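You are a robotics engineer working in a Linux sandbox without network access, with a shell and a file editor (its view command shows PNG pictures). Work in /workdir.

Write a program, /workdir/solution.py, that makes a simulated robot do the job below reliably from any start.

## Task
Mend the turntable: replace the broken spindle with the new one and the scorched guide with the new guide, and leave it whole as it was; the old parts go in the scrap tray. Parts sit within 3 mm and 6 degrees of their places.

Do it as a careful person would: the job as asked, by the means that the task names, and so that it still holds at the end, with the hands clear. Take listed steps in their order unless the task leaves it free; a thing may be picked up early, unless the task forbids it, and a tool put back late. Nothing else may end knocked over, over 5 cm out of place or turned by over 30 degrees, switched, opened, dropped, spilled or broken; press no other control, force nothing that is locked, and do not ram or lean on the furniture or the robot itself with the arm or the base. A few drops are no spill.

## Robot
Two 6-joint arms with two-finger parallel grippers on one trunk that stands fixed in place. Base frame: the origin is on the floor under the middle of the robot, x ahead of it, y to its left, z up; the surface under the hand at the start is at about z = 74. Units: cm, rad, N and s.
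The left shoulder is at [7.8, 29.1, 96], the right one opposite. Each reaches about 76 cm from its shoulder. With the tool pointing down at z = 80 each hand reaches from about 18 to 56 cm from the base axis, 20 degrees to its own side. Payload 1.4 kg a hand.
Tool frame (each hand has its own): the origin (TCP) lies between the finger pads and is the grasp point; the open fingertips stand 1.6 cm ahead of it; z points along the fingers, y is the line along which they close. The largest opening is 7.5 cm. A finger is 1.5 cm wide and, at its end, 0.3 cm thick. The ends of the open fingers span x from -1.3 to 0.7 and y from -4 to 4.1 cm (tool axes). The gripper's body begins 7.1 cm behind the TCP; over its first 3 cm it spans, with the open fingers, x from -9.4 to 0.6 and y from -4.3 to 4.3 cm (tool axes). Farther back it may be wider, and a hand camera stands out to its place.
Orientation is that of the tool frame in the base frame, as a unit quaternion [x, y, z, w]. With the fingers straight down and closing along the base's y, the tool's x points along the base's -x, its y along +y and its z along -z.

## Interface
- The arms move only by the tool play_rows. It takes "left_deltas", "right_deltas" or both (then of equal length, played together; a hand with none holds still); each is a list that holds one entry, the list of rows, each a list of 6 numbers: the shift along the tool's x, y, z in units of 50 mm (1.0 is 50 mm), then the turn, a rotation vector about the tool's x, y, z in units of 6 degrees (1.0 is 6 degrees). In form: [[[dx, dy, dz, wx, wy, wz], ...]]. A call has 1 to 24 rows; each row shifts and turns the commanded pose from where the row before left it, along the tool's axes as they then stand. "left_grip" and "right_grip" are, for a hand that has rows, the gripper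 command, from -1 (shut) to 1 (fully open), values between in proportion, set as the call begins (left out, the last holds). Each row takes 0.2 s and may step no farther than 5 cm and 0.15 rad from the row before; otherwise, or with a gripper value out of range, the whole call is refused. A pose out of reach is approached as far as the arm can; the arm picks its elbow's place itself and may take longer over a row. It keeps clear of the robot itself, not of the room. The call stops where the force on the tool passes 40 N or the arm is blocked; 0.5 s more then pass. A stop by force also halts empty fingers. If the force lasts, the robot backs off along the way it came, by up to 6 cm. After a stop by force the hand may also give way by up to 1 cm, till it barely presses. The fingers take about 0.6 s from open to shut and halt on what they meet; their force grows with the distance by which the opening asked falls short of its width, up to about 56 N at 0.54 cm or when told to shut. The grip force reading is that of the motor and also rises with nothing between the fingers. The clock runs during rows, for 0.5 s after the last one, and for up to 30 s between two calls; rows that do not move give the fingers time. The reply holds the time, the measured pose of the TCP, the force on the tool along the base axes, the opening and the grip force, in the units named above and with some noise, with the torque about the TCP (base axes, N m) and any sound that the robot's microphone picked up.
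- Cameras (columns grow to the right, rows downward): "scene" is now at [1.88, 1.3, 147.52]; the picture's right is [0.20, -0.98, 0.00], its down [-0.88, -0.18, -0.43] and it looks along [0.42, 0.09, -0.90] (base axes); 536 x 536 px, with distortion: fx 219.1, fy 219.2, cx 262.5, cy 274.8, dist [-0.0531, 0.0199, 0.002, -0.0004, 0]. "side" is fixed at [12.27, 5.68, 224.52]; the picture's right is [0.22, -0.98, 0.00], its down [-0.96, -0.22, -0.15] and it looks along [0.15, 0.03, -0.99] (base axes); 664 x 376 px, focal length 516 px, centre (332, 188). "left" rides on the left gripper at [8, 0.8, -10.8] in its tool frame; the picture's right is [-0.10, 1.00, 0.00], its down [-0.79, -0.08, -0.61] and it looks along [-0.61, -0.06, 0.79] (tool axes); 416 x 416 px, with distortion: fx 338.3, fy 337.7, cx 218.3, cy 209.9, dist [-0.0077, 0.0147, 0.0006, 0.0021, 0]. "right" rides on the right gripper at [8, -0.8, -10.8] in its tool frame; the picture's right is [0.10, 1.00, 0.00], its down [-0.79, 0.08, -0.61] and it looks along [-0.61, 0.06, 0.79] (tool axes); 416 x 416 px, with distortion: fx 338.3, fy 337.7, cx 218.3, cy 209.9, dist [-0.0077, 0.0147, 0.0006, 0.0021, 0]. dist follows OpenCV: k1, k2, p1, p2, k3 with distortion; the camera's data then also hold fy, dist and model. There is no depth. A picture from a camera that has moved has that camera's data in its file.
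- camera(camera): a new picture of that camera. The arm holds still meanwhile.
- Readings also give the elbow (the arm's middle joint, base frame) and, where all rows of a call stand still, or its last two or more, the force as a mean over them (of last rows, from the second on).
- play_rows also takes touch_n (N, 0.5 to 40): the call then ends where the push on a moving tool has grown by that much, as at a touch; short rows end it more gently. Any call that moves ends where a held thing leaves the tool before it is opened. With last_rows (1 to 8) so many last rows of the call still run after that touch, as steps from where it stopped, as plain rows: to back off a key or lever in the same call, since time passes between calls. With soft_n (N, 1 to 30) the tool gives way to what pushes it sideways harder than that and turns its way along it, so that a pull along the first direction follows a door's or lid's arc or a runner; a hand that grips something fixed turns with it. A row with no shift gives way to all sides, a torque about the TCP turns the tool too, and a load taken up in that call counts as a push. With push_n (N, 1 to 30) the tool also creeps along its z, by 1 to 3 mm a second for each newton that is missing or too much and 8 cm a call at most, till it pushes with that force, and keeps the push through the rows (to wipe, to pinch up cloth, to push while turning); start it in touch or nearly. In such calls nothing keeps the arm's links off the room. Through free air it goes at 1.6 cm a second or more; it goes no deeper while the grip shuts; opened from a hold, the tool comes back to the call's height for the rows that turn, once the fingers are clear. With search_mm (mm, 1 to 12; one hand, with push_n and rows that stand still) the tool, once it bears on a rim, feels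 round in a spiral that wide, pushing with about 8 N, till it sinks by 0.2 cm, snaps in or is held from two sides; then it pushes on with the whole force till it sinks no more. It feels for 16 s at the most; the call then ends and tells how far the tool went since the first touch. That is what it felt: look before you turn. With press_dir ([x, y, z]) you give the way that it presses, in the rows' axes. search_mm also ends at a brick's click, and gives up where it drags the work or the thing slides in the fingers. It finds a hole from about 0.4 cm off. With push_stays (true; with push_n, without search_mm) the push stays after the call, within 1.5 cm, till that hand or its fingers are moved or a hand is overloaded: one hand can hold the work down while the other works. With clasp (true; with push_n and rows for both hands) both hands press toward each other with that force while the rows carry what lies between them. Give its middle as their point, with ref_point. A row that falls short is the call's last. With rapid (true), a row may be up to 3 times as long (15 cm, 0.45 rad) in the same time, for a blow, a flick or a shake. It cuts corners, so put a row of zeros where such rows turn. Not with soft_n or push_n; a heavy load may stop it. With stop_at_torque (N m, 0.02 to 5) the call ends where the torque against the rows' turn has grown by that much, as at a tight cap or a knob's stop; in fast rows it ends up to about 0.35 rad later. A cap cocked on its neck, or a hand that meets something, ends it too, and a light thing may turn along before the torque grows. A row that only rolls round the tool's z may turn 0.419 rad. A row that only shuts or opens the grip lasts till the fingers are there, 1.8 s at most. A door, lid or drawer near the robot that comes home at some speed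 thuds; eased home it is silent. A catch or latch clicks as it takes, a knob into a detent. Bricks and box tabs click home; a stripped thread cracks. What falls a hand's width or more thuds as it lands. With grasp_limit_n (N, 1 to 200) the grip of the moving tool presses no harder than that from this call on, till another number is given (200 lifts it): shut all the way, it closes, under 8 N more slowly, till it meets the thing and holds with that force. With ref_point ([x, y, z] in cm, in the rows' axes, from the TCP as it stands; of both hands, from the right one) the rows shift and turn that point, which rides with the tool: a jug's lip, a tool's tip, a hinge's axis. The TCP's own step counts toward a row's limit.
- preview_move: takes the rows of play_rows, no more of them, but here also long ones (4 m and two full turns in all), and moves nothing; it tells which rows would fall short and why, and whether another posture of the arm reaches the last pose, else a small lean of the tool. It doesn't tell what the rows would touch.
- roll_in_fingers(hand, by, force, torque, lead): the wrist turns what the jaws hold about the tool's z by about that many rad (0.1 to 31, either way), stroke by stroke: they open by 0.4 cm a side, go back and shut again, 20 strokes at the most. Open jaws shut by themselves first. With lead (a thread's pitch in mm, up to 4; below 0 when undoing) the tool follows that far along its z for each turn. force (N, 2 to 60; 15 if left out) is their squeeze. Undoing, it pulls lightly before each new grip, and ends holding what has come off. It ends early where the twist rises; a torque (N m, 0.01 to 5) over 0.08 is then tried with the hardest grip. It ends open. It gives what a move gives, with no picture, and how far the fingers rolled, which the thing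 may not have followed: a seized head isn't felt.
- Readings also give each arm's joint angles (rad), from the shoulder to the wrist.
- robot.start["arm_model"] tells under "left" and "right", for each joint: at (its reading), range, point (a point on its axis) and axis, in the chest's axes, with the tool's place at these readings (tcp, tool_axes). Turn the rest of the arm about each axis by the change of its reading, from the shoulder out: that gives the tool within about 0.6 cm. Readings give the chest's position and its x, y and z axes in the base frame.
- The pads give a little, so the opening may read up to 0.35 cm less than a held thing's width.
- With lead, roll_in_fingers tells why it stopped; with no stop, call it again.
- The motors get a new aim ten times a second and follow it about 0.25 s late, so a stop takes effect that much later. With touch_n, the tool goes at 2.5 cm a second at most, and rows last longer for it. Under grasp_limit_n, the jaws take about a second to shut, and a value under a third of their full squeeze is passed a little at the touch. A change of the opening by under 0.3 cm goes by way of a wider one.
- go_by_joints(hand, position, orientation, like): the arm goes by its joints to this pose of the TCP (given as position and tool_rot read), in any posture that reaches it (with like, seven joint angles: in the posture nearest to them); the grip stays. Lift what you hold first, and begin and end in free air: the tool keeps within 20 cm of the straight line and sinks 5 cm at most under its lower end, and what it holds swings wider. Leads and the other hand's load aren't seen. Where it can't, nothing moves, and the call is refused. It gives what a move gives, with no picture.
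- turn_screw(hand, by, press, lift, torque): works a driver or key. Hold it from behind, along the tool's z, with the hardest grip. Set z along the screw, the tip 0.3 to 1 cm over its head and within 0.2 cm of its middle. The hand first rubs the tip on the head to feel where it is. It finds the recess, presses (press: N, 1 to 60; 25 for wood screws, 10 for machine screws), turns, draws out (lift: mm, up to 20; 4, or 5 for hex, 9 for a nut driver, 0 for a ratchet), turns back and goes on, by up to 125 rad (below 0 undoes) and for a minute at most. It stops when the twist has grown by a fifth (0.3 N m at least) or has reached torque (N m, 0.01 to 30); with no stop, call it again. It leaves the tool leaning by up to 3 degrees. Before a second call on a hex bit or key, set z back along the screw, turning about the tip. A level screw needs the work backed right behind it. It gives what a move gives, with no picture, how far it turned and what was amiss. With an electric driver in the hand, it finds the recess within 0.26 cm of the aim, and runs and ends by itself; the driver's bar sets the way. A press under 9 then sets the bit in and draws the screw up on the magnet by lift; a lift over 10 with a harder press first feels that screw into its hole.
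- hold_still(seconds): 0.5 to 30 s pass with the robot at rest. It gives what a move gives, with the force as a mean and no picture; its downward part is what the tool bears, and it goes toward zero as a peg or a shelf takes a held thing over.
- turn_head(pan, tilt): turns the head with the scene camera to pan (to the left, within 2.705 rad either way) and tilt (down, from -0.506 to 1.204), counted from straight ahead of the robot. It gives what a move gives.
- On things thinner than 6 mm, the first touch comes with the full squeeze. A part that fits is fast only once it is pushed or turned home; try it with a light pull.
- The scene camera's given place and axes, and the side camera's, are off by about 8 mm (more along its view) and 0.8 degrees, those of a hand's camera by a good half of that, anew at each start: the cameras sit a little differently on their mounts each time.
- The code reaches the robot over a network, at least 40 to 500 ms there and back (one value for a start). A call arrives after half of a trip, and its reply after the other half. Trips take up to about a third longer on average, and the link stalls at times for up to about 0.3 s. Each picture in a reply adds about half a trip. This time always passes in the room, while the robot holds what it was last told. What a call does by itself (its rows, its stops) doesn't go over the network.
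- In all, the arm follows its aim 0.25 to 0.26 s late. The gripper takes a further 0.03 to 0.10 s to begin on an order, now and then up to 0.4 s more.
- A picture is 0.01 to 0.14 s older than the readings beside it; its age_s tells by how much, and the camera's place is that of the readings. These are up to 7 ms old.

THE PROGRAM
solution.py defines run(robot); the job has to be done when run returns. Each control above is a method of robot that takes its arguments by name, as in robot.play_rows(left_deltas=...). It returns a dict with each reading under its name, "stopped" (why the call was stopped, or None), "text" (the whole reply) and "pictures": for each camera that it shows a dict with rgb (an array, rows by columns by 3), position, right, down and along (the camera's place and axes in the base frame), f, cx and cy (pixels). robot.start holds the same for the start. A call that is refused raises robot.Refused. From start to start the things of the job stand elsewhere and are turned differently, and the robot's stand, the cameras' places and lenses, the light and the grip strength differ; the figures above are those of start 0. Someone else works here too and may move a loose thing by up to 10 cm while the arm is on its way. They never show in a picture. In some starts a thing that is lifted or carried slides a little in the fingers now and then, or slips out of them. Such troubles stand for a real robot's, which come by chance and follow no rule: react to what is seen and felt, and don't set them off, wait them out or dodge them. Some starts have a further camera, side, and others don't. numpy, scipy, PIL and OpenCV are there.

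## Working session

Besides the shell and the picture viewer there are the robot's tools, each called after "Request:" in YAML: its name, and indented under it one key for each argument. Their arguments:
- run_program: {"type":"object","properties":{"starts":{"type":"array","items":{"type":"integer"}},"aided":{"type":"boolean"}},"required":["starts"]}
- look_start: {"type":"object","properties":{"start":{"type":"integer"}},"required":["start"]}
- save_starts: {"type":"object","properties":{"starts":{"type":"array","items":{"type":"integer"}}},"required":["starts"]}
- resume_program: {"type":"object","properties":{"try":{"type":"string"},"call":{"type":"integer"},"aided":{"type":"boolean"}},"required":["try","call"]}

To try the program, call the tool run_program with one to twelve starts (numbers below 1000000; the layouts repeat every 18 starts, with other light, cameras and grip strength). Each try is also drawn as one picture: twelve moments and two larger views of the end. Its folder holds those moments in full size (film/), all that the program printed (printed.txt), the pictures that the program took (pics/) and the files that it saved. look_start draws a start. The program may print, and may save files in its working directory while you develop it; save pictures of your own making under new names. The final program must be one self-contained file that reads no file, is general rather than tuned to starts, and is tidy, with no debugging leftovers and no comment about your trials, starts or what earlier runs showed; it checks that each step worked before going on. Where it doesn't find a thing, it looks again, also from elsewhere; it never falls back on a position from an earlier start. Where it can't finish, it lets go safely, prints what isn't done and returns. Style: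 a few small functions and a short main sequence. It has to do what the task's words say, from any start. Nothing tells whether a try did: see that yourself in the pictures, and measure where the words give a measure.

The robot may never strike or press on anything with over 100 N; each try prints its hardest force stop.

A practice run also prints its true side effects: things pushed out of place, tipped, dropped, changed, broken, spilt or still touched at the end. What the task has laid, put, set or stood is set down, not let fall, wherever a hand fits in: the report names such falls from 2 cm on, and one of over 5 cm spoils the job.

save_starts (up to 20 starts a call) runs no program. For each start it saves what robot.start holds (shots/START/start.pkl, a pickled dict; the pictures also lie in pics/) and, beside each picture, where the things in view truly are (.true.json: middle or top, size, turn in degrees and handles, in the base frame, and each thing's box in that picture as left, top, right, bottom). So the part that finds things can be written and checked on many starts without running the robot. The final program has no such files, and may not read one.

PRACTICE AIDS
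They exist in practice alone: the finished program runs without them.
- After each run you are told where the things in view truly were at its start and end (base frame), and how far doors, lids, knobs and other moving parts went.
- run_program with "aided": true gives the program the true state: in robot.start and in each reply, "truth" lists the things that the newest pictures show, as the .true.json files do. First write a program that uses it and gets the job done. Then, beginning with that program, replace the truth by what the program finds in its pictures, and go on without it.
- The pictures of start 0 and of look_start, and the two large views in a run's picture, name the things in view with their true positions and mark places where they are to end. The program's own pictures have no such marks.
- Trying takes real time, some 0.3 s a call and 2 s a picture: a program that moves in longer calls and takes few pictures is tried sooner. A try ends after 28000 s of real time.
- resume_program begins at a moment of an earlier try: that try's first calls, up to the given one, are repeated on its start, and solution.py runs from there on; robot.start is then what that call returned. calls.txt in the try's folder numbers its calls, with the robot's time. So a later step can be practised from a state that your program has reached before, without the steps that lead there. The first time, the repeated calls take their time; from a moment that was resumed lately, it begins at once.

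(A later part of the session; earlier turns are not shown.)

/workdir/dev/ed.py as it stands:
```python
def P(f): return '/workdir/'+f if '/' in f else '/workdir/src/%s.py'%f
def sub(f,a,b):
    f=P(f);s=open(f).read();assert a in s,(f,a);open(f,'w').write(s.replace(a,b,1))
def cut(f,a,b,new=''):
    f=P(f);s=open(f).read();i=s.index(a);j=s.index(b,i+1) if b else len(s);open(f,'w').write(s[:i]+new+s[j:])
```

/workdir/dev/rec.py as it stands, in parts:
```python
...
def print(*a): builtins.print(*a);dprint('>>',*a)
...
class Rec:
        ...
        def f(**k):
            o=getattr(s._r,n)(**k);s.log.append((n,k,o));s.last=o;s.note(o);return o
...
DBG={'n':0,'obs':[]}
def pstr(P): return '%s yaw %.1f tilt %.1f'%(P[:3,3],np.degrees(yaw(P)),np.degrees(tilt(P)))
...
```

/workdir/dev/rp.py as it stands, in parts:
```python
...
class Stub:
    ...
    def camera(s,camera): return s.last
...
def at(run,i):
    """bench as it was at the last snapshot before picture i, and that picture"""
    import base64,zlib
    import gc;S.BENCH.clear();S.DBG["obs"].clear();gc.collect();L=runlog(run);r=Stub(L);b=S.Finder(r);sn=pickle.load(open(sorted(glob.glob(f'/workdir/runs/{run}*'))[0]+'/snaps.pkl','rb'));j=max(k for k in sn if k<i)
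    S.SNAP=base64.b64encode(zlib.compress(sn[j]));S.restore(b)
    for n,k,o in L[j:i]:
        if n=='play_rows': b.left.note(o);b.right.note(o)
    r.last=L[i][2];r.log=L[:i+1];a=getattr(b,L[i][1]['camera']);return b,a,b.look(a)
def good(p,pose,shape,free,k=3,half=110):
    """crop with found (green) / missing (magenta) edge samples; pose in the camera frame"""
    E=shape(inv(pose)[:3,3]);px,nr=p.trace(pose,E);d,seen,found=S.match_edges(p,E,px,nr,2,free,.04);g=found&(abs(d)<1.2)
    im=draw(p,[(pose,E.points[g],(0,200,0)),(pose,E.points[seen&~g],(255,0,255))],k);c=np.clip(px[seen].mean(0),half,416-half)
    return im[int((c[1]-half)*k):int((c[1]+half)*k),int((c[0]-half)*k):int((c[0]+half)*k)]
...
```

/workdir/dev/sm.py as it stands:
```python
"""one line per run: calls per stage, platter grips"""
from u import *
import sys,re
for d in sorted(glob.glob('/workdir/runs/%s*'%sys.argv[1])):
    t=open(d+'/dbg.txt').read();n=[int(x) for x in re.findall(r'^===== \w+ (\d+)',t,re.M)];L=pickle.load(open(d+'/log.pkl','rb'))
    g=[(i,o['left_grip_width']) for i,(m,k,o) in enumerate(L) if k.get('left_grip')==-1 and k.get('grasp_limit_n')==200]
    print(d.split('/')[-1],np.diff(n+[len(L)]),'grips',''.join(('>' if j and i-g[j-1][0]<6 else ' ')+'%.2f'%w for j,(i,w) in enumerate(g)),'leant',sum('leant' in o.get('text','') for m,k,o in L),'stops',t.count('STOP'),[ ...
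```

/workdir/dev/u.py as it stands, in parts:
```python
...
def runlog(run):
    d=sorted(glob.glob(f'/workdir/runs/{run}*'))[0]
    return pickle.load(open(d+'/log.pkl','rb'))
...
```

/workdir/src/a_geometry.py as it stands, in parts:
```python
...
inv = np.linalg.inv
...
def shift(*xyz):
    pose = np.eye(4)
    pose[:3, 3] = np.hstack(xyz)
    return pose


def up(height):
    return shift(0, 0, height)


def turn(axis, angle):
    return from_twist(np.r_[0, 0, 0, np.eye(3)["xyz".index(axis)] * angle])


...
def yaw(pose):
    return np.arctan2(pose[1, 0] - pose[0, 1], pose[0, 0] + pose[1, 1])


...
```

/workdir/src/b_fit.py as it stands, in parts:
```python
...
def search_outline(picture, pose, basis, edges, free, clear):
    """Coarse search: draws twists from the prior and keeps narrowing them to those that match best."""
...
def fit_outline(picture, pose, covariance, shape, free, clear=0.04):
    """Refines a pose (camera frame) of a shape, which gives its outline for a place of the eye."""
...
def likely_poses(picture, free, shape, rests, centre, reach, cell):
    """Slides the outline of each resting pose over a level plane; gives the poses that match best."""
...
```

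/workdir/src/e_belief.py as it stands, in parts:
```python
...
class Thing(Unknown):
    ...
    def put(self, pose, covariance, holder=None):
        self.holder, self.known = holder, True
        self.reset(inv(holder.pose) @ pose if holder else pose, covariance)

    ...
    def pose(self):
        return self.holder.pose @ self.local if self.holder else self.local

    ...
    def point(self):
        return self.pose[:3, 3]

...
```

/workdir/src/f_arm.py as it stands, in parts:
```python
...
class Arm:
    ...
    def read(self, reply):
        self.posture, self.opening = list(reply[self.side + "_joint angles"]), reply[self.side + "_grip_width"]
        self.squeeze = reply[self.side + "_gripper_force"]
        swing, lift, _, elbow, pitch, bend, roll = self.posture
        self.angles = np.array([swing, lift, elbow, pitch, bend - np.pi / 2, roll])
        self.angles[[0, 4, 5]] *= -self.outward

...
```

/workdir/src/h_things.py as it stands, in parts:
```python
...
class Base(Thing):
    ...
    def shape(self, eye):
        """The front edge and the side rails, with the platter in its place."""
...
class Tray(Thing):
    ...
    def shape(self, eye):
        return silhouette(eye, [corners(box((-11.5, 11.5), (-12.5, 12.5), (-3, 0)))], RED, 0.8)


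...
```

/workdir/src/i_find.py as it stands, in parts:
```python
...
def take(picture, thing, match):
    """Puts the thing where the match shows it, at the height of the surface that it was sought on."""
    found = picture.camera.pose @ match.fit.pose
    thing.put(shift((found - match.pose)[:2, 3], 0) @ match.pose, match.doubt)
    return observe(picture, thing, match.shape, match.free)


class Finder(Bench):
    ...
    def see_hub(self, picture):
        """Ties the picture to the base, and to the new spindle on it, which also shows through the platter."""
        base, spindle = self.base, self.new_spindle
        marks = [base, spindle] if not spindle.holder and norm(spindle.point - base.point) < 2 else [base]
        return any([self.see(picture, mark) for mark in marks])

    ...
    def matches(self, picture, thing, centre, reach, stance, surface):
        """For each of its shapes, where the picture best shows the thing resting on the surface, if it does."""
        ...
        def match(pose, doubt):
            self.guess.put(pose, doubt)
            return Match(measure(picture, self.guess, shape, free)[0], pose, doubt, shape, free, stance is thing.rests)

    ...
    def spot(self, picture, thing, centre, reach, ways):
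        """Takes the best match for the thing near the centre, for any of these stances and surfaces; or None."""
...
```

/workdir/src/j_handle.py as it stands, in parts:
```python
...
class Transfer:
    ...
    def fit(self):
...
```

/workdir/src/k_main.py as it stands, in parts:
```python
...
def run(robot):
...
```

```bash
cd /workdir/dev && grep "scorched guide\|=====" ../runs/058_start157/dbg.txt | cut -c1-170 | head -24; python sm.py 058 | cut -c1-160; grep MISFIT ../runs/058*/dbg.txt | cut -c17-120 | sed 's/.dbg.txt:>> MISFIT//'
```

```text
===== survey 0
===== set_platter_aside 41
===== find_old_guide 71
   pic 74 r scorched guide OK 0.68/102 chi 3 [42.93  8.11 79.5 ] yaw 87.3 tilt 0.7 rel [-0.1  -0.01  0.46] TRUE [42.9, 8.0, 79.2] -40.0 0
===== replace_spindle 74
===== replace_guide 224
   pic 227 r scorched guide OK 0.72/104 chi 0 [42.85  8.08 79.53] yaw 87.3 tilt 0.7 rel [-0.1  -0.02  0.49] TRUE [42.9, 8.0, 79.2] -40.0 0
   pic 234 r scorched guide OK 0.61/50 chi 3 [42.9   8.1  79.48] yaw 87.3 tilt 0.7 rel [-0.08 -0.    0.44] TRUE [42.9, 8.0, 79.2] -40.0 0
   pic 238 r scorched guide OK 0.62/46 chi 1 [42.89  8.09 79.5 ] yaw 87.2 tilt 0.6 rel [-0.09 -0.01  0.45] TRUE [42.9, 8.0, 79.2] -40.0 0
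   pic 245 r scorched guide OK 0.56/36 chi 7 [42.78  8.41 82.6 ] yaw 84.5 tilt 0.3 rel [-0.19  0.31  3.55] TRUE [42.9, 8.4, 82.2] -37.0 1
   pic 249 r scorched guide NO 0.06/4 chi 3 [ 50.07 -23.89  77.88] yaw 89.8 tilt 0.4  TRUE [49.7, -23.7, 77.4] -31.0 0
   pic 249 r scorched guide OK* 0.84/54 chi 1 [ 50.04 -23.86  77.85] yaw 89.7 tilt 0.3  TRUE [49.7, -23.7, 77.4] -31.0 0
   pic 256 r scorched guide NO 0.38/60 chi 13 [ 50.45 -23.89  75.57] yaw 89.8 tilt 0.7  TRUE [50.1, -23.7, 75.1] -31.0 0
   pic 256 r scorched guide OK* 0.91/146 chi 1 [ 50.29 -23.65  75.6 ] yaw 89.6 tilt 0.7  TRUE [50.1, -23.7, 75.1] -31.0 0
===== put_platter_back 308
===== check_scrap 398
   pic 407 r scorched guide NO 0.18/30 chi 8 [ 50.33 -23.61  75.65] yaw 89.7 tilt 0.7  TRUE [50.1, -23.7, 75.1] -31.0 0
   pic 407 r scorched guide OK* 0.76/121 chi 2 [ 50.38 -23.55  75.69] yaw 89.7 tilt 0.4  TRUE [50.1, -23.7, 75.1] -31.0 0
===== clear_hands 409
058_start151 [40 30  3 77 86 86 11  2] grips  0.49 0.43>0.57 0.51 leant 0 stops 0 ['pop', 'snap']
058_start152 [40 40  3 66 77 49 12  2] grips  0.43>1.06>0.48 0.55 leant 0 stops 0 ['pop', 'snap']
058_start153 [ 49  29   3  73  81 256  11   2] grips  0.50 0.54 0.50 0.43>0.43>0.43>0.40>0.50 1.01>0.40 0.50 leant 0 stops 0 ['pop', 'snap']
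058_start155 [40 43  3 74 73 52 11  2] grips  0.46>0.46>0.97>0.76>0.51 0.54 leant 0 stops 0 ['pop', 'snap']
058_start156 [ 40  41   3  71 118 173  12   2] grips  0.42>0.42>1.04>0.39 0.50 0.48 0.53 leant 0 stops 0 ['pop', 'snap']
058_start157 [ 41  30   3 150  84  90  11   2] grips  0.48 0.45>0.53 0.51 leant 0 stops 0 ['pop', 'snap']
058_start158 [ 40  43   3 106  80  52  11   2] grips  0.45>0.45>0.87>0.42 0.57 leant 0 stops 0 ['pop', 'snap']
058_start159 [41 32  3 74 94 73 11  2] grips  0.48 0.48 0.55 leant 0 stops 0 ['pop', 'snap']
058_start160 [ 46  40   3  77 105  70  11   2] grips  0.84>0.42 0.84>0.53 0.53 leant 0 stops 2 ['pop', 'snap']
058_start161 [40 36  3 79 85 68 12  2] grips  0.46>0.75>0.64 0.96>0.84>0.41 leant 0 stops 0 ['pop', 'snap']
058_start167 [ 40  30   3 109  80 212  11   2] grips  0.48 0.52 0.56 0.46>0.48 0.54 0.56 leant 0 stops 0 ['pop', 'snap']
058_start172 [ 39  32   3 110  85 253  11   2] grips  0.93>0.48 0.45>0.90>0.51 0.57 0.57 0.78>0.66 0.42>0.57 leant 0 stops 1 ['pop', 'snap']
t151 [0.22 0.12] [[43.1, 12.8, 81.1], [43.0, 12.9, 79.2]]
t151 [0.11 0.1 ] [[43.0, 13.0, 81.1], [43.0, 12.9, 79.2]]
t152 [0.17 0.17] [[37.9, -7.1, 81.1], [37.9, -7.1, 79.2]]
t153 [0.26 0.12] [[43.1, -7.2, 81.1], [42.9, -7.0, 79.2]]
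t153 [0.04 0.22] [[43.0, -7.0, 81.1], [42.8, -7.0, 79.2]]
t153 [0.3  0.04] [[43.3, -7.1, 81.1], [43.0, -7.0, 79.2]]
t153 [0.07 0.16] [[42.9, -7.0, 81.1], [42.8, -7.0, 79.2]]
t155 [0.14 0.06] [[42.9, 7.9, 81.1], [43.0, 8.0, 79.2]]
t156 [0.35 0.24] [[48.3, -7.2, 81.1], [48.1, -7.2, 79.2]]
t156 [0.15 0.13] [[47.9, -6.9, 81.1], [47.9, -6.9, 79.2]]
t157 [0.33 0.07] [[43.2, 7.8, 81.1], [43.0, 7.9, 79.2]]
t157 [0.02 0.07] [[43.0, 8.0, 81.1], [43.1, 7.9, 79.2]]
t158 [0.12 0.11] [[43.0, 3.1, 81.1], [43.1, 2.9, 79.2]]
t159 [0.24 0.17] [[48.0, 3.2, 81.1], [48.0, 3.1, 79.2]]
t159 [0.15 0.08] [[48.1, 3.1, 81.1], [47.9, 3.0, 79.2]]
t160 [0.15 0.07] [[37.8, 13.0, 81.1], [38.0, 13.0, 79.2]]
t161 [0.09 0.14] [[43.0, 13.1, 81.1], [42.8, 13.0, 79.2]]
t167 [0.23 0.12] [[32.9, -1.9, 81.1], [33.0, -1.9, 79.2]]
t167 [0.21 0.14] [[32.9, -1.9, 81.1], [32.9, -2.0, 79.2]]
t167 [0.19 0.17] [[32.9, -1.9, 81.1], [32.9, -1.9, 79.2]]
t172 [0.28 0.16] [[48.2, 13.0, 81.1], [48.2, 13.0, 79.2]]
t172 [0.3  0.17] [[48.1, 13.2, 81.1], [48.1, 13.0, 79.2]]
t172 [0.19 0.25] [[47.9, 13.1, 81.1], [48.1, 12.9, 79.2]]
t172 [0.04 0.12] [[48.0, 13.0, 81.1], [47.9, 12.9, 79.2]]
```

```bash
cd /workdir/dev && cat > t.py <<'EOF'
from rp import *
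S.dprint=lambda *a:None
ims=[]
for i in (74,227):
    b,a,p=at('058_start157',i);G=b.old_guide
    o=[o for o in runlog('058_start157')[0][2]['obs'] if o['n']==i and o['name']==G.name][-1]
    ims.append(good(p,o['fit'],G.shape,p.free,2.5,150))
cv2.imwrite('/workdir/v/a.png',np.hstack([i[:740,:740] for i in ims])[...,::-1])
EOF
python t.py; for d in ../runs/04[5678]* ../runs/05[28]*; do grep -A4 "===== find_old" $d/dbg.txt | grep "scorched guide OK" | head -1 | awk -v d=${d##*start} '{y="";for(i=1;i<=NF;i++) if($i=="yaw") y=$(i+1); printf "%s:%s %s %.1f | ", d,$6,$7,(y-$(NF-1)+420)%120-60}'; done; cat ../src/b_fit.py
```

```text
100:OK 0.93/149 -1.4 | 103:OK 0.91/138 0.0 | 104:OK 0.89/142 -0.5 | 105:OK 0.91/143 -0.2 | 106:OK 0.89/132 -0.1 | 107:OK 0.91/143 0.2 | 108:OK 0.85/140 -0.2 | 109:OK 0.90/139 0.3 | 110:OK 0.93/143 -0.2 | 43:OK 0.89/141 -0.5 | 64:OK 0.94/150 -1.0 | 82:OK 0.93/148 -1.0 | 111:OK 0.88/144 -0.2 | 112:OK 0.90/140 0.2 | 113:OK 0.80/139 -0.7 | 114:OK 0.85/139 0.2 | 115:OK 0.89/141 -1.1 | 116:OK 0.84/143 -0.9 | 117:OK 0.80/140 -2.9 | 118:OK 0.96/150 -1.0 | 119:OK 0.93/141 0.1 | 120:OK 0.90/141 1.1 | 121:OK 0.85/132 -0.2 | 122:OK 0.88/142 0.0 | 121:OK 0.88/135 -0.3 | 123:OK 0.90/132 -1.3 | 124:OK 0.90/135 -0.3 | 125:OK 0.87/146 -0.7 | 126:OK 0.93/149 -0.8 | 127:OK 0.86/126 0.5 | 128:OK 0.87/142 -0.4 | 129:OK 0.89/144 -0.6 | 130:OK 0.90/139 0.9 | 131:OK* 0.85/148 -0.2 | 132:OK 0.90/146 -0.2 | 133:OK 0.94/146 -1.1 | 134:OK* 0.87/152 -0.7 | 135:OK* 0.84/142 -2.8 | 136:OK 0.94/148 -1.0 | 137:OK 0.87/144 -1.4 | 138:OK 0.92/141 0.6 | 139:OK 0.89/133 -0.8 | 140:OK 0.91/144 -0.6 | 141:OK 0.86/130 -1.0 | 126:OK 0.94/151 -0.6 | 128:OK 0.90/139 0.1 | 142:OK 0.87/130 -0.7 | 143:OK 0.91/145 0.5 | 144:OK 0.91/149 -0.4 | 145:OK 0.93/135 -0.1 | 146:OK 0.88/144 -1.0 | 147:OK*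 0.94/147 0.2 | 148:OK 0.90/141 1.5 | 149:OK* 0.90/157 -0.4 | 150:OK 0.89/143 0.6 | 154:OK* 0.88/138 -1.8 | 151:OK 0.91/145 -0.4 | 152:OK* 0.89/155 -1.0 | 153:OK* 0.90/153 -1.4 | 155:OK 0.93/137 -1.5 | 156:OK 0.85/134 0.7 | 157:OK 0.68/102 7.3 | 158:OK 0.85/141 -0.1 | 159:OK 0.89/138 -0.8 | 160:OK 0.89/133 -0.6 | 161:OK 0.91/145 -0.4 | 167:OK* 0.87/151 -0.2 | 172:OK 0.95/149 -0.9 | # ---------------------------------------------------------------- pictures and outline fitting

BRIGHT, PALE, RED, WARM, COLD, DARK, ANY = range(7)
EDGE_NOISE = 1.5
Outline = namedtuple("Outline", "points tangents channels")
Fit = namedtuple("Fit", "pose covariance share count")


def outline(corners, channel, step=0.5):
    """Edge samples along a path whose left side, as the camera sees it, is higher in the channel."""
    corners = np.array(corners, float)
    sides = np.diff(corners, axis=0)
    lengths = norm(sides, axis=1)
    counts = np.maximum(1, np.round(lengths / step).astype(int))
    which = np.repeat(np.arange(len(sides)), counts)
    shares = (np.cumsum(counts)[which] - np.arange(len(which)) - 0.5) / counts[which]
    return Outline(corners[which] + shares[:, None] * sides[which], sides[which] / lengths[which, None],
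                   np.full(len(which), channel))


def joined(*outlines):
    return Outline(*map(np.concatenate, zip(*outlines)))


def only(edges, keep):
    return Outline(*(field[keep] for field in edges))


def sample(image, pixels):
    if not pixels.size:
        return np.zeros(pixels.shape[:2] + image.shape[2:], np.float32)
    return cv2.remap(image, pixels.astype(np.float32), None, cv2.INTER_LINEAR, borderMode=cv2.BORDER_REPLICATE)


def strength(difference):
    """A difference of colours counts whichever way it goes."""
    return norm(difference, axis=2) if difference.ndim == 3 else difference


def silhouette(eye, pieces, channel, step, hiding=()):
    """The outline of convex pieces as seen from the eye, but for what other pieces hide or touch."""
    ahead = -eye / norm(eye)
    right = np.cross(ahead, np.eye(3)[np.abs(ahead).argmin()])
    axes = np.array([right, np.cross(ahead, right)]).T / norm(right)

    def flat(points):
        return (points - eye) @ axes / np.maximum((points - eye) @ ahead, 0.5)[:, None]

    scale = 190 / np.abs(flat(np.concatenate([*pieces, *hiding]))).max()
    filled, outlines = np.zeros((400, 400), np.uint8), []
    for piece in [*pieces, *hiding]:
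        corners = np.round(16 * (200 + scale * flat(piece))).astype(np.int32)
        hull = cv2.convexHull(corners, clockwise=True, returnPoints=False)[:, 0]
        cv2.fillConvexPoly(filled, corners[hull], 1, shift=4)
        outlines.append(outline(piece[np.r_[hull, hull[0]]], channel, step))
    edges = joined(*outlines[:len(pieces)])
    along = flat(edges.points + 0.01 * edges.tangents) - flat(edges.points)
    outward = np.c_[-along[:, 1], along[:, 0]] / (norm(along, axis=1, keepdims=True) + 1e-12)
    columns, rows = np.round(200 + scale * flat(edges.points) + 3 * outward).astype(int).T
    return only(edges, filled[rows, columns] == 0)


class Picture:
    """One camera picture, with the camera's pose and a mask of what the hand leaves free."""

    def __init__(self, shot, camera=None):
        self.camera = camera
        self.rgb = np.asarray(shot["rgb"], np.float32)
        self.focal = np.array([shot["f"], shot.get("fy", shot["f"])])
        self.centre = np.array([shot["cx"], shot["cy"]])
        self.distortion = np.array(shot.get("dist", np.zeros(5)), float)
        self.pose = shift(shot["position"])
        self.pose[:3, :3] = Rotation.from_matrix(np.c_[shot["right"], shot["down"], shot["along"]]).as_matrix()
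        self.free = np.zeros(self.rgb.shape[:2], np.float32)
        self.free[3:-3, 3:-3] = 1
        smooth = cv2.GaussianBlur(self.rgb, (0, 0), 0.7) / 128
        red, green, blue = cv2.split(smooth)
        warmth = (red - blue) / (red + blue + 0.1)
        self.channels = {BRIGHT: smooth.mean(2), PALE: blue, DARK: -red, ANY: 0.6 * smooth,
                         RED: np.log((red + 0.1) / (green + 0.1)), WARM: warmth, COLD: -1.2 * warmth}

    def pixels(self, points):
        """Where points given in the camera's frame appear."""
        depth = np.maximum(points[..., 2], 0.5)
        x, y = np.clip(points[..., 0] / depth, -3, 3), np.clip(points[..., 1] / depth, -3, 3)
        k1, k2, p1, p2, k3 = self.distortion
        r2 = np.minimum(x * x + y * y, 3.5)
        gain = 1 + r2 * (k1 + r2 * (k2 + r2 * k3))
        u = x * gain + 2 * p1 * x * y + p2 * (r2 + 2 * x * x)
        v = y * gain + 2 * p2 * x * y + p1 * (r2 + 2 * y * y)
        return np.stack([u, v], -1) * self.focal + self.centre

    def locate(self, points):
        """Where points of the room appear."""
        return self.pixels(apply(inv(self.camera.pose), points))

    def trace(self, pose, edges):
        """Pixels and normals of an outline whose pose is given in the camera's frame."""
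        pixels = self.pixels(apply(pose, edges.points))
        along = self.pixels(apply(pose, edges.points + 0.05 * edges.tangents)) - pixels
        along /= norm(along, axis=1, keepdims=True) + 1e-9
        return pixels, np.c_[along[:, 1], -along[:, 0]]

    def motion(self, pose, edges, basis):
        """Pixel motion of each edge sample for each twist of the basis."""
        pixels = self.pixels(apply(pose, edges.points))
        moved = [self.pixels(apply(pose @ from_twist(1e-3 * twist), edges.points)) for twist in basis.T]
        return (np.stack(moved, -1) - pixels[..., None]) / 1e-3

    def contrast(self, edges, pixels, normals, width):
        """Rise across the edges; pixels holds one row of places for each edge sample."""
        rise = np.zeros(pixels.shape[:2], np.float32)
        for channel in np.unique(edges.channels):
            rows = edges.channels == channel
            image, step = self.channels[channel], width * normals[rows, None]
            rise[rows] = strength(sample(image, pixels[rows] + step) - sample(image, pixels[rows] - step))
        return rise


def search_outline(picture, pose, basis, edges, free, clear):
    """Coarse search: draws twists from the prior and keeps narrowing them to those that match best."""
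    pixels, normals = picture.trace(pose, edges)
    keep = np.flatnonzero((np.abs(pixels - picture.centre) < 1.25 * picture.centre).all(1))
    if len(keep) < 8:
        return np.zeros(6)
    keep = keep[::1 + len(keep) // 160]
    edges, pixels, normals = only(edges, keep), pixels[keep], normals[keep]
    motion = picture.motion(pose, edges, basis)
    sizes, ways = np.linalg.eigh(np.einsum("nik,nil->kl", motion, motion) / len(keep))
    sizes = np.sqrt(np.maximum(sizes, 1e-9))
    random = np.random.default_rng(0)
    tries = random.normal(size=(1500, 6)) * 1.2
    for width in np.geomspace(np.clip(sizes.max() / 3, 2, 9), 1.5, 5):
        places = pixels[:, None] + (motion @ tries.T).transpose(0, 2, 1)
        match = np.tanh(picture.contrast(edges, places, normals, width) / (3 * clear))
        seen = sample(free, places)
        score = (match * seen + 0.35 * (1 - seen)).mean(0) - 0.002 * (tries ** 2).sum(1)
        best = tries[np.argsort(-score)[:30]]
        jitter = random.normal(size=(900, 6)) * np.minimum(0.5, 0.6 * width / sizes) @ ways.T
        tries = np.r_[best, np.repeat(best, 30, 0) + jitter]
    return best[0]


def match_edges(picture, edges, pixels, normals, reach, free, clear):
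    """For each edge sample: the distance to the likeliest edge within reach, whether it is seen and found."""
    offsets = np.arange(-reach, reach + 0.1, 0.5)
    places = pixels[:, None] + offsets[:, None] * normals[:, None]
    along = np.c_[-normals[:, 1], normals[:, 0]][:, None]
    rise = np.mean([picture.contrast(edges, places + k * along, normals, 1.0) for k in (-1.5, 0, 1.5)], 0)
    before, here, after = rise[:, :-2], rise[:, 1:-1], rise[:, 2:]
    peaks = (here > before) & (here >= after) & (here > clear) & (sample(free, places)[:, 1:-1] > 0.5)
    score = peaks * np.sqrt(np.abs(here)) * np.exp(-(offsets[1:-1] / reach) ** 2)
    best = np.arange(len(pixels)), score.argmax(1)
    bend = np.minimum(before[best] - 2 * here[best] + after[best], -1e-9)
    distance = offsets[1:-1][best[1]] + np.clip(0.25 * (before[best] - after[best]) / bend, -0.5, 0.5)
    seen = sample(free, pixels[None])[0] > 0.5
    return distance, seen, seen & peaks[best]


def fit_outline(picture, pose, covariance, shape, free, clear=0.04):
    """Refines a pose (camera frame) of a shape, which gives its outline for a place of the eye."""
    values, vectors = np.linalg.eigh(covariance)
    basis = vectors * np.sqrt(np.maximum(values, 1e-12))
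    state = search_outline(picture, pose, basis, shape(inv(pose)[:3, 3]), free, clear)
    for reach in (6, 4, 3, 2.5, 2, 2):
        now = pose @ from_twist(basis @ state)
        edges = shape(inv(now)[:3, 3])
        pixels, normals = picture.trace(now, edges)
        distance, seen, found = match_edges(picture, edges, pixels, normals, reach, free, clear)
        slopes = np.einsum("ni,nik->nk", normals, picture.motion(now, edges, basis))
        step = np.zeros(6)
        for _ in range(4):
            weights = found / (1 + ((distance - slopes @ step) / (0.35 * reach)) ** 2) / EDGE_NOISE ** 2
            information = (slopes.T * weights) @ slopes
            step = np.linalg.solve(information + np.eye(6), (slopes.T * weights) @ distance - state)
        state = state + step
    good = found & (np.abs(distance - slopes @ step) < 1.2)
    return Fit(pose @ from_twist(basis @ state), basis @ inv(information + np.eye(6)) @ basis.T,
               good.sum() / max(seen.sum(), 1), int(good.sum()))


def level_grid(centre, reach, cell):
    """Points of a level square; rows run along x and columns along y."""
    steps = np.arange(-round(reach / cell), round(reach / cell) + 1) * cell
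    return centre + np.stack(np.meshgrid(steps, steps, 0, indexing="ij"), -1)[:, :, 0]


def likely_poses(picture, free, shape, rests, centre, reach, cell):
    """Slides the outline of each resting pose over a level plane; gives the poses that match best."""
    eye = picture.camera.pose[:3, 3]
    rests = [shift(centre[:2], 0) @ rest for rest in rests]
    outlines = [shape(apply(inv(rest), eye)) for rest in rests]
    margin = int((max(norm(edges.points, axis=1).max() for edges in outlines) + 3) / cell)
    grid = level_grid(centre, reach + margin * cell, cell)
    pixels, size = picture.locate(grid), len(grid) - 2 * margin
    seen = cv2.erode(sample(free, pixels), np.ones((3, 3)))

    @lru_cache(None)
    def response(channel, way):
        image = cv2.GaussianBlur(sample(picture.channels[channel], pixels), (0, 0), 0.6)
        rise = np.cos(way) * cv2.Sobel(image, -1, 0, 1) + np.sin(way) * cv2.Sobel(image, -1, 1, 0)
        return np.tanh(strength(rise) / 0.6).astype(np.float32) * seen + 0.25 * (1 - seen)

    def on_plane(points):
        return (eye + (points - eye) * (centre[2] - eye[2]) / (points[:, 2:] - eye[2]) - centre)[:, :2] / cell

    scores = np.zeros((len(rests), size, size), np.float32)
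    for score, rest, edges in zip(scores, rests, outlines):
        places = on_plane(apply(rest, edges.points))
        along = on_plane(apply(rest, edges.points + 0.05 * edges.tangents)) - places
        ways = np.round(heading(along.T) / rad(15) + 6) % 24 * rad(15)
        for (i, j), channel, way in zip(np.clip(np.round(places) + margin, 0, 2 * margin).astype(int),
                                        edges.channels, ways):
            score += response(channel, way)[i:i + size, j:j + size]
        score /= len(places)
    poses = []
    for _ in range(4):
        k, i, j = np.unravel_index(scores.argmax(), scores.shape)
        poses.append(shift(grid[i + margin, j + margin] - centre) @ rests[k])
        scores[max(k - 2, 0):k + 3, max(i - 5, 0):i + 6, max(j - 5, 0):j + 6] = -1
    return poses
```

View /workdir/v/a.png

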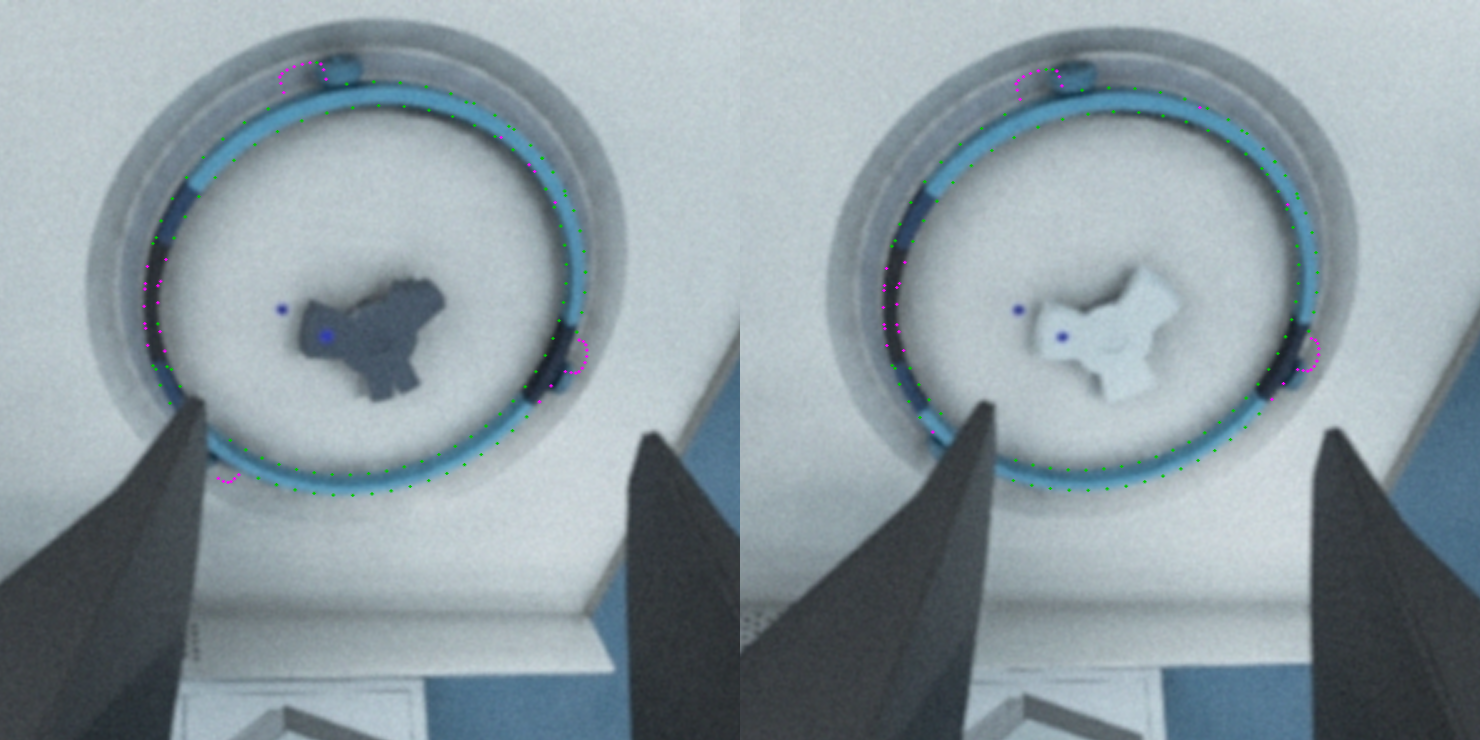

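```bash
cd /workdir && cat src/e_belief.py; cd dev; cat > t.py <<'EOF'
from rp import *
S.dprint=lambda *a:None
b,a,p=at('058_start157',74);G=b.old_guide;b.see_hub(p)
for m in b.matches(p,G,b.base.point,1,G.rests,b.base.point[2]-.4):
    print(m.fit.share,m.fit.count,S.pstr(m.pose),S.pstr(p.camera.pose@m.fit.pose))
    print([S.pstr(q) for q in S.likely_poses(p,m.free,m.shape,[S.up(b.base.point[2]-.4)@r for r in G.rests],b.base.point+[0,0,.3],1,G.cell)])
EOF
python t.py
```

```text
# ---------------------------------------------------------------- what is known, and how well

class Belief:
    """One Kalman filter over the arms' errors and the poses of all things."""

    def __init__(self):
        self.mean, self.covariance = np.zeros(0), np.zeros((0, 0))

    def update(self, slopes, prior, change, posterior):
        gain = self.covariance @ slopes.T @ inv(prior)
        self.mean += gain @ change
        self.covariance -= gain @ (prior - posterior) @ gain.T
        self.covariance = (self.covariance + self.covariance.T) / 2


class Unknown:
    """Six numbers of the belief, which may stand for the error of a pose."""

    def __init__(self, belief, pose, covariance):
        self.belief, self.index = belief, slice(len(belief.mean), len(belief.mean) + 6)
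        belief.mean, belief.covariance = np.pad(belief.mean, (0, 6)), np.pad(belief.covariance, (0, 6))
        self.reset(pose, covariance)

    def reset(self, pose, covariance):
        self.anchor = pose
        self.loosen(covariance, keep=0.0)

    def loosen(self, covariance, keep=1.0):
        self.belief.mean[self.index] *= keep
        self.belief.covariance[self.index] *= keep
        self.belief.covariance[:, self.index] *= keep
        self.belief.covariance[self.index, self.index] += covariance

    @property
    def value(self):
        return self.belief.mean[self.index]

    @property
    def local(self):
        return self.anchor @ from_twist(self.value)

    def columns(self, block):
        slopes = np.zeros((6, len(self.belief.mean)))
        slopes[:, self.index] = block
        return slopes


class Thing(Unknown):
    """A thing that rests in the room or rides in the hand of its holder."""
    solids, balls, share, clear = (), np.zeros((0, 4)), 0.6, False

    def __init__(self, belief, name):
        super().__init__(belief, np.eye(4), spread(0, 0))
        self.name, self.holder, self.known = name, None, False

    def put(self, pose, covariance, holder=None):
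        self.holder, self.known = holder, True
        self.reset(inv(holder.pose) @ pose if holder else pose, covariance)

    def shapes(self):
        """Functions that give the outline for a place of the eye, to be tried in turn."""
        return (self.shape,)

    def stances(self):
        """Lists of the poses in which it may rest on a surface, to be tried in turn."""
        return (self.rests,)

    def orient(self, picture):
        """Settles how the thing is turned where its outline leaves that open."""
        return True

    def spin(self, angle):
        """Turns the thing's frame about its axis and keeps what is known of its place."""
        change, belief = adjoint(turn("z", -angle)), self.belief
        self.anchor = self.anchor @ turn("z", angle)
        belief.mean[self.index] = change @ self.value
        belief.covariance[self.index] = change @ belief.covariance[self.index]
        belief.covariance[:, self.index] = belief.covariance[:, self.index] @ change.T

    @property
    def pose(self):
        return self.holder.pose @ self.local if self.holder else self.local

    @property
    def point(self):
        return self.pose[:3, 3]

    def slopes(self):
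        return self.columns(adjoint(self.pose)) + (self.holder.slopes() if self.holder else 0)


def measure(picture, thing, shape, free):
    """Fits an outline near where the thing is believed to be; gives the fit and the filter's update."""
    slopes = adjoint(inv(thing.pose)) @ (thing.slopes() - picture.camera.slopes())
    prior = slopes @ thing.belief.covariance @ slopes.T + spread(0.02, 0.1)
    expected = inv(picture.camera.pose) @ thing.pose
    fit = fit_outline(picture, expected, prior, shape, free)
    return fit, (slopes, prior, to_twist(inv(expected) @ fit.pose), fit.covariance)


def observe(picture, thing, shape, free):
    """Takes the picture into the belief if it shows the thing about where it should be."""
    fit, (slopes, prior, change, posterior) = measure(picture, thing, shape, free)
    seen = fit.share > thing.share and fit.count > 20 and change @ inv(prior) @ change < 35
    if seen:
        thing.belief.update(slopes, prior, change, posterior)
    return seen


0.8389261744966443 125 [43.03  8.11 79.34] yaw 80.0 tilt 0.0 [42.93  8.09 79.53] yaw 79.7 tilt 0.4
['[43.03  8.11 79.34] yaw 80.0 tilt 0.0', '[43.03  8.11 79.34] yaw 68.0 tilt 0.0', '[43.03  8.11 79.34] yaw 96.0 tilt 0.0', '[43.03  8.11 79.34] yaw 108.0 tilt 0.0']
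0.891156462585034 131 [42.88  8.11 79.34] yaw 80.0 tilt 0.0 [42.9   8.1  79.43] yaw 79.5 tilt 0.2
['[42.88  8.11 79.34] yaw 80.0 tilt 0.0', '[42.88  8.11 79.34] yaw 36.0 tilt 0.0', '[42.88  8.11 79.34] yaw 24.0 tilt 0.0', '[42.88  8.11 79.34] yaw 92.0 tilt 0.0']
```

```bash
cd /workdir/dev && cat > e.py <<'EOF'
from ed import *
sub('b_fit','EDGE_NOISE = 1.5','EDGE_NOISE, LEAST_RISE = 1.5, 0.04')
sub('b_fit','def search_outline(picture, pose, basis, edges, free, clear):','def search_outline(picture, pose, basis, edges, free):')
sub('b_fit','(3 * clear)','(3 * LEAST_RISE)')
sub('b_fit','reach, free, clear):','reach, free):')
sub('b_fit','(here > clear)','(here > LEAST_RISE)')
cut('b_fit','def fit_outline','    for reach in (6','''def refine_outline(picture, pose, basis, shape, free, state):
''')
sub('b_fit','normals, reach, free, clear)','normals, reach, free)')
sub('b_fit','def level_grid','''def fit_outline(picture, pose, covariance, shape, free):
    """Fits a shape, which gives its outline for a place of the eye, near a pose in the camera's frame."""
    values, vectors = np.linalg.eigh(covariance)
    basis = vectors * np.sqrt(np.maximum(values, 1e-12))
    refine = partial(refine_outline, picture, pose, basis, shape, free)
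    searched = refine(search_outline(picture, pose, basis, shape(inv(pose)[:3, 3]), free))
    direct = refine(np.zeros(6)) if searched.share < 0.85 else searched
    return direct if direct.share > searched.share + 0.08 and direct.count > searched.count else searched


def level_grid''')
sub('dev/rp.py','2,free,.04)','2,free)')
sub('i_find','''    thing.put(shift((found - match.pose)[:2, 3], 0) @ match.pose, match.doubt)
''','''    pose = turn("z", yaw(found @ inv(match.pose))) @ match.pose
    thing.put(shift((found - pose)[:2, 3], 0) @ pose, match.doubt)
''')
EOF
python e.py; grep -n "def yaw" -A3 ../src/a_geometry.py; cat > t.py <<'EOF'
from rp import *
import re
S.dprint=lambda *a:None
for d in sorted(glob.glob('/workdir/runs/05[28]*')+glob.glob('/workdir/runs/046_start117')+glob.glob('/workdir/runs/048_start135')):
    t=open(d+'/dbg.txt').read();i=int(re.search(r'pic (\d+) r scorched guide OK',t)[1]);run=d.split('/')[-1]
    b,a,p=at(run,i);G=b.old_guide;b.see_hub(p)
    m=b.spot(p,G,b.base.point,1,[(G.rests,b.base.point[2]-.4)]);f=S.DBG['m'][0]
    print(run[9:],'%.2f/%d %.1f'%(f.share,f.count,np.degrees(S.yaw(inv(b.base.pose)@G.pose))),end=' | ')
EOF
python t.py; cat sv.py | head -30
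```

```text
76:def yaw(pose):
77-    return np.arctan2(pose[1, 0] - pose[0, 1], pose[0, 0] + pose[1, 1])
78-
79-
117 0.88/154 79.6 | 135 0.84/144 79.6 | 126 0.94/151 79.6 | 128 0.90/139 80.1 | 142 0.87/130 79.8 | 143 0.91/144 79.9 | 144 0.91/149 79.6 | 145 0.93/135 79.9 | 146 0.88/145 79.3 | 147 0.85/136 80.3 | 148 0.90/141 80.5 | 149 0.90/158 79.6 | 150 0.87/141 79.8 | 154 0.88/137 80.5 | 151 0.91/145 79.4 | 152 0.90/155 79.4 | 153 0.89/150 79.6 | 155 0.93/137 79.5 | 156 0.86/136 79.3 | 157 0.89/131 79.6 | 158 0.85/141 78.8 | 159 0.89/138 79.6 | 160 0.89/133 79.3 | 161 0.91/145 78.7 | 167 0.87/151 79.7 | 172 0.95/151 79.6 | """replays the surveys"""
from rp import *
import sys
S.dprint=lambda *a:None
R={}
for d in sum((sorted(glob.glob('/workdir/runs/%s*'%a)) for a in sys.argv[1:]),[]):
    run=d.split('/')[-1];S.BENCH.clear();S.DBG['obs'].clear();b,it=replay(run);obs=list(b.left.robot.obs);N={t.name:t for t in b.things};T={}
    for i,a,p in it:
        T.update({t['name']:t for t in p.truth})
        for n in {o['name'] for o in obs if o['n']==i and o['ok'] and o['name']!='fingers'}:
            t=N[n];c=[o for o in obs if o['n']==i and o['name']==n][-1]['pose'][:3,3]
            ok=b.see(p,t) or b.spot(p,t,c,6,[(t.rests,74.)])
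            if not ok: print(run,i,n,'lost')
            if t is b.base: b.platter.put(b.base.pose@S.PLATTER_SEAT,S.spread(.3,1))
        if b.new_guide.known: break
    old={o['name']:o['pose'][:3,3] for o in obs if o['n']<=i}
    for n,tr in (('base',T['glass platter']['centre']),('new guide',T['new guide']['centre'])):
        R.setdefault(n,[]).append(np.r_[(N[n].point-tr)[:2],(old[n]-tr)[:2]])
for k,v in R.items(): v=np.array(v);print(k,'new, old: mean',v.mean(0),'sd',v.std(0),'min',v.min(0),'max',v.max(0))
```

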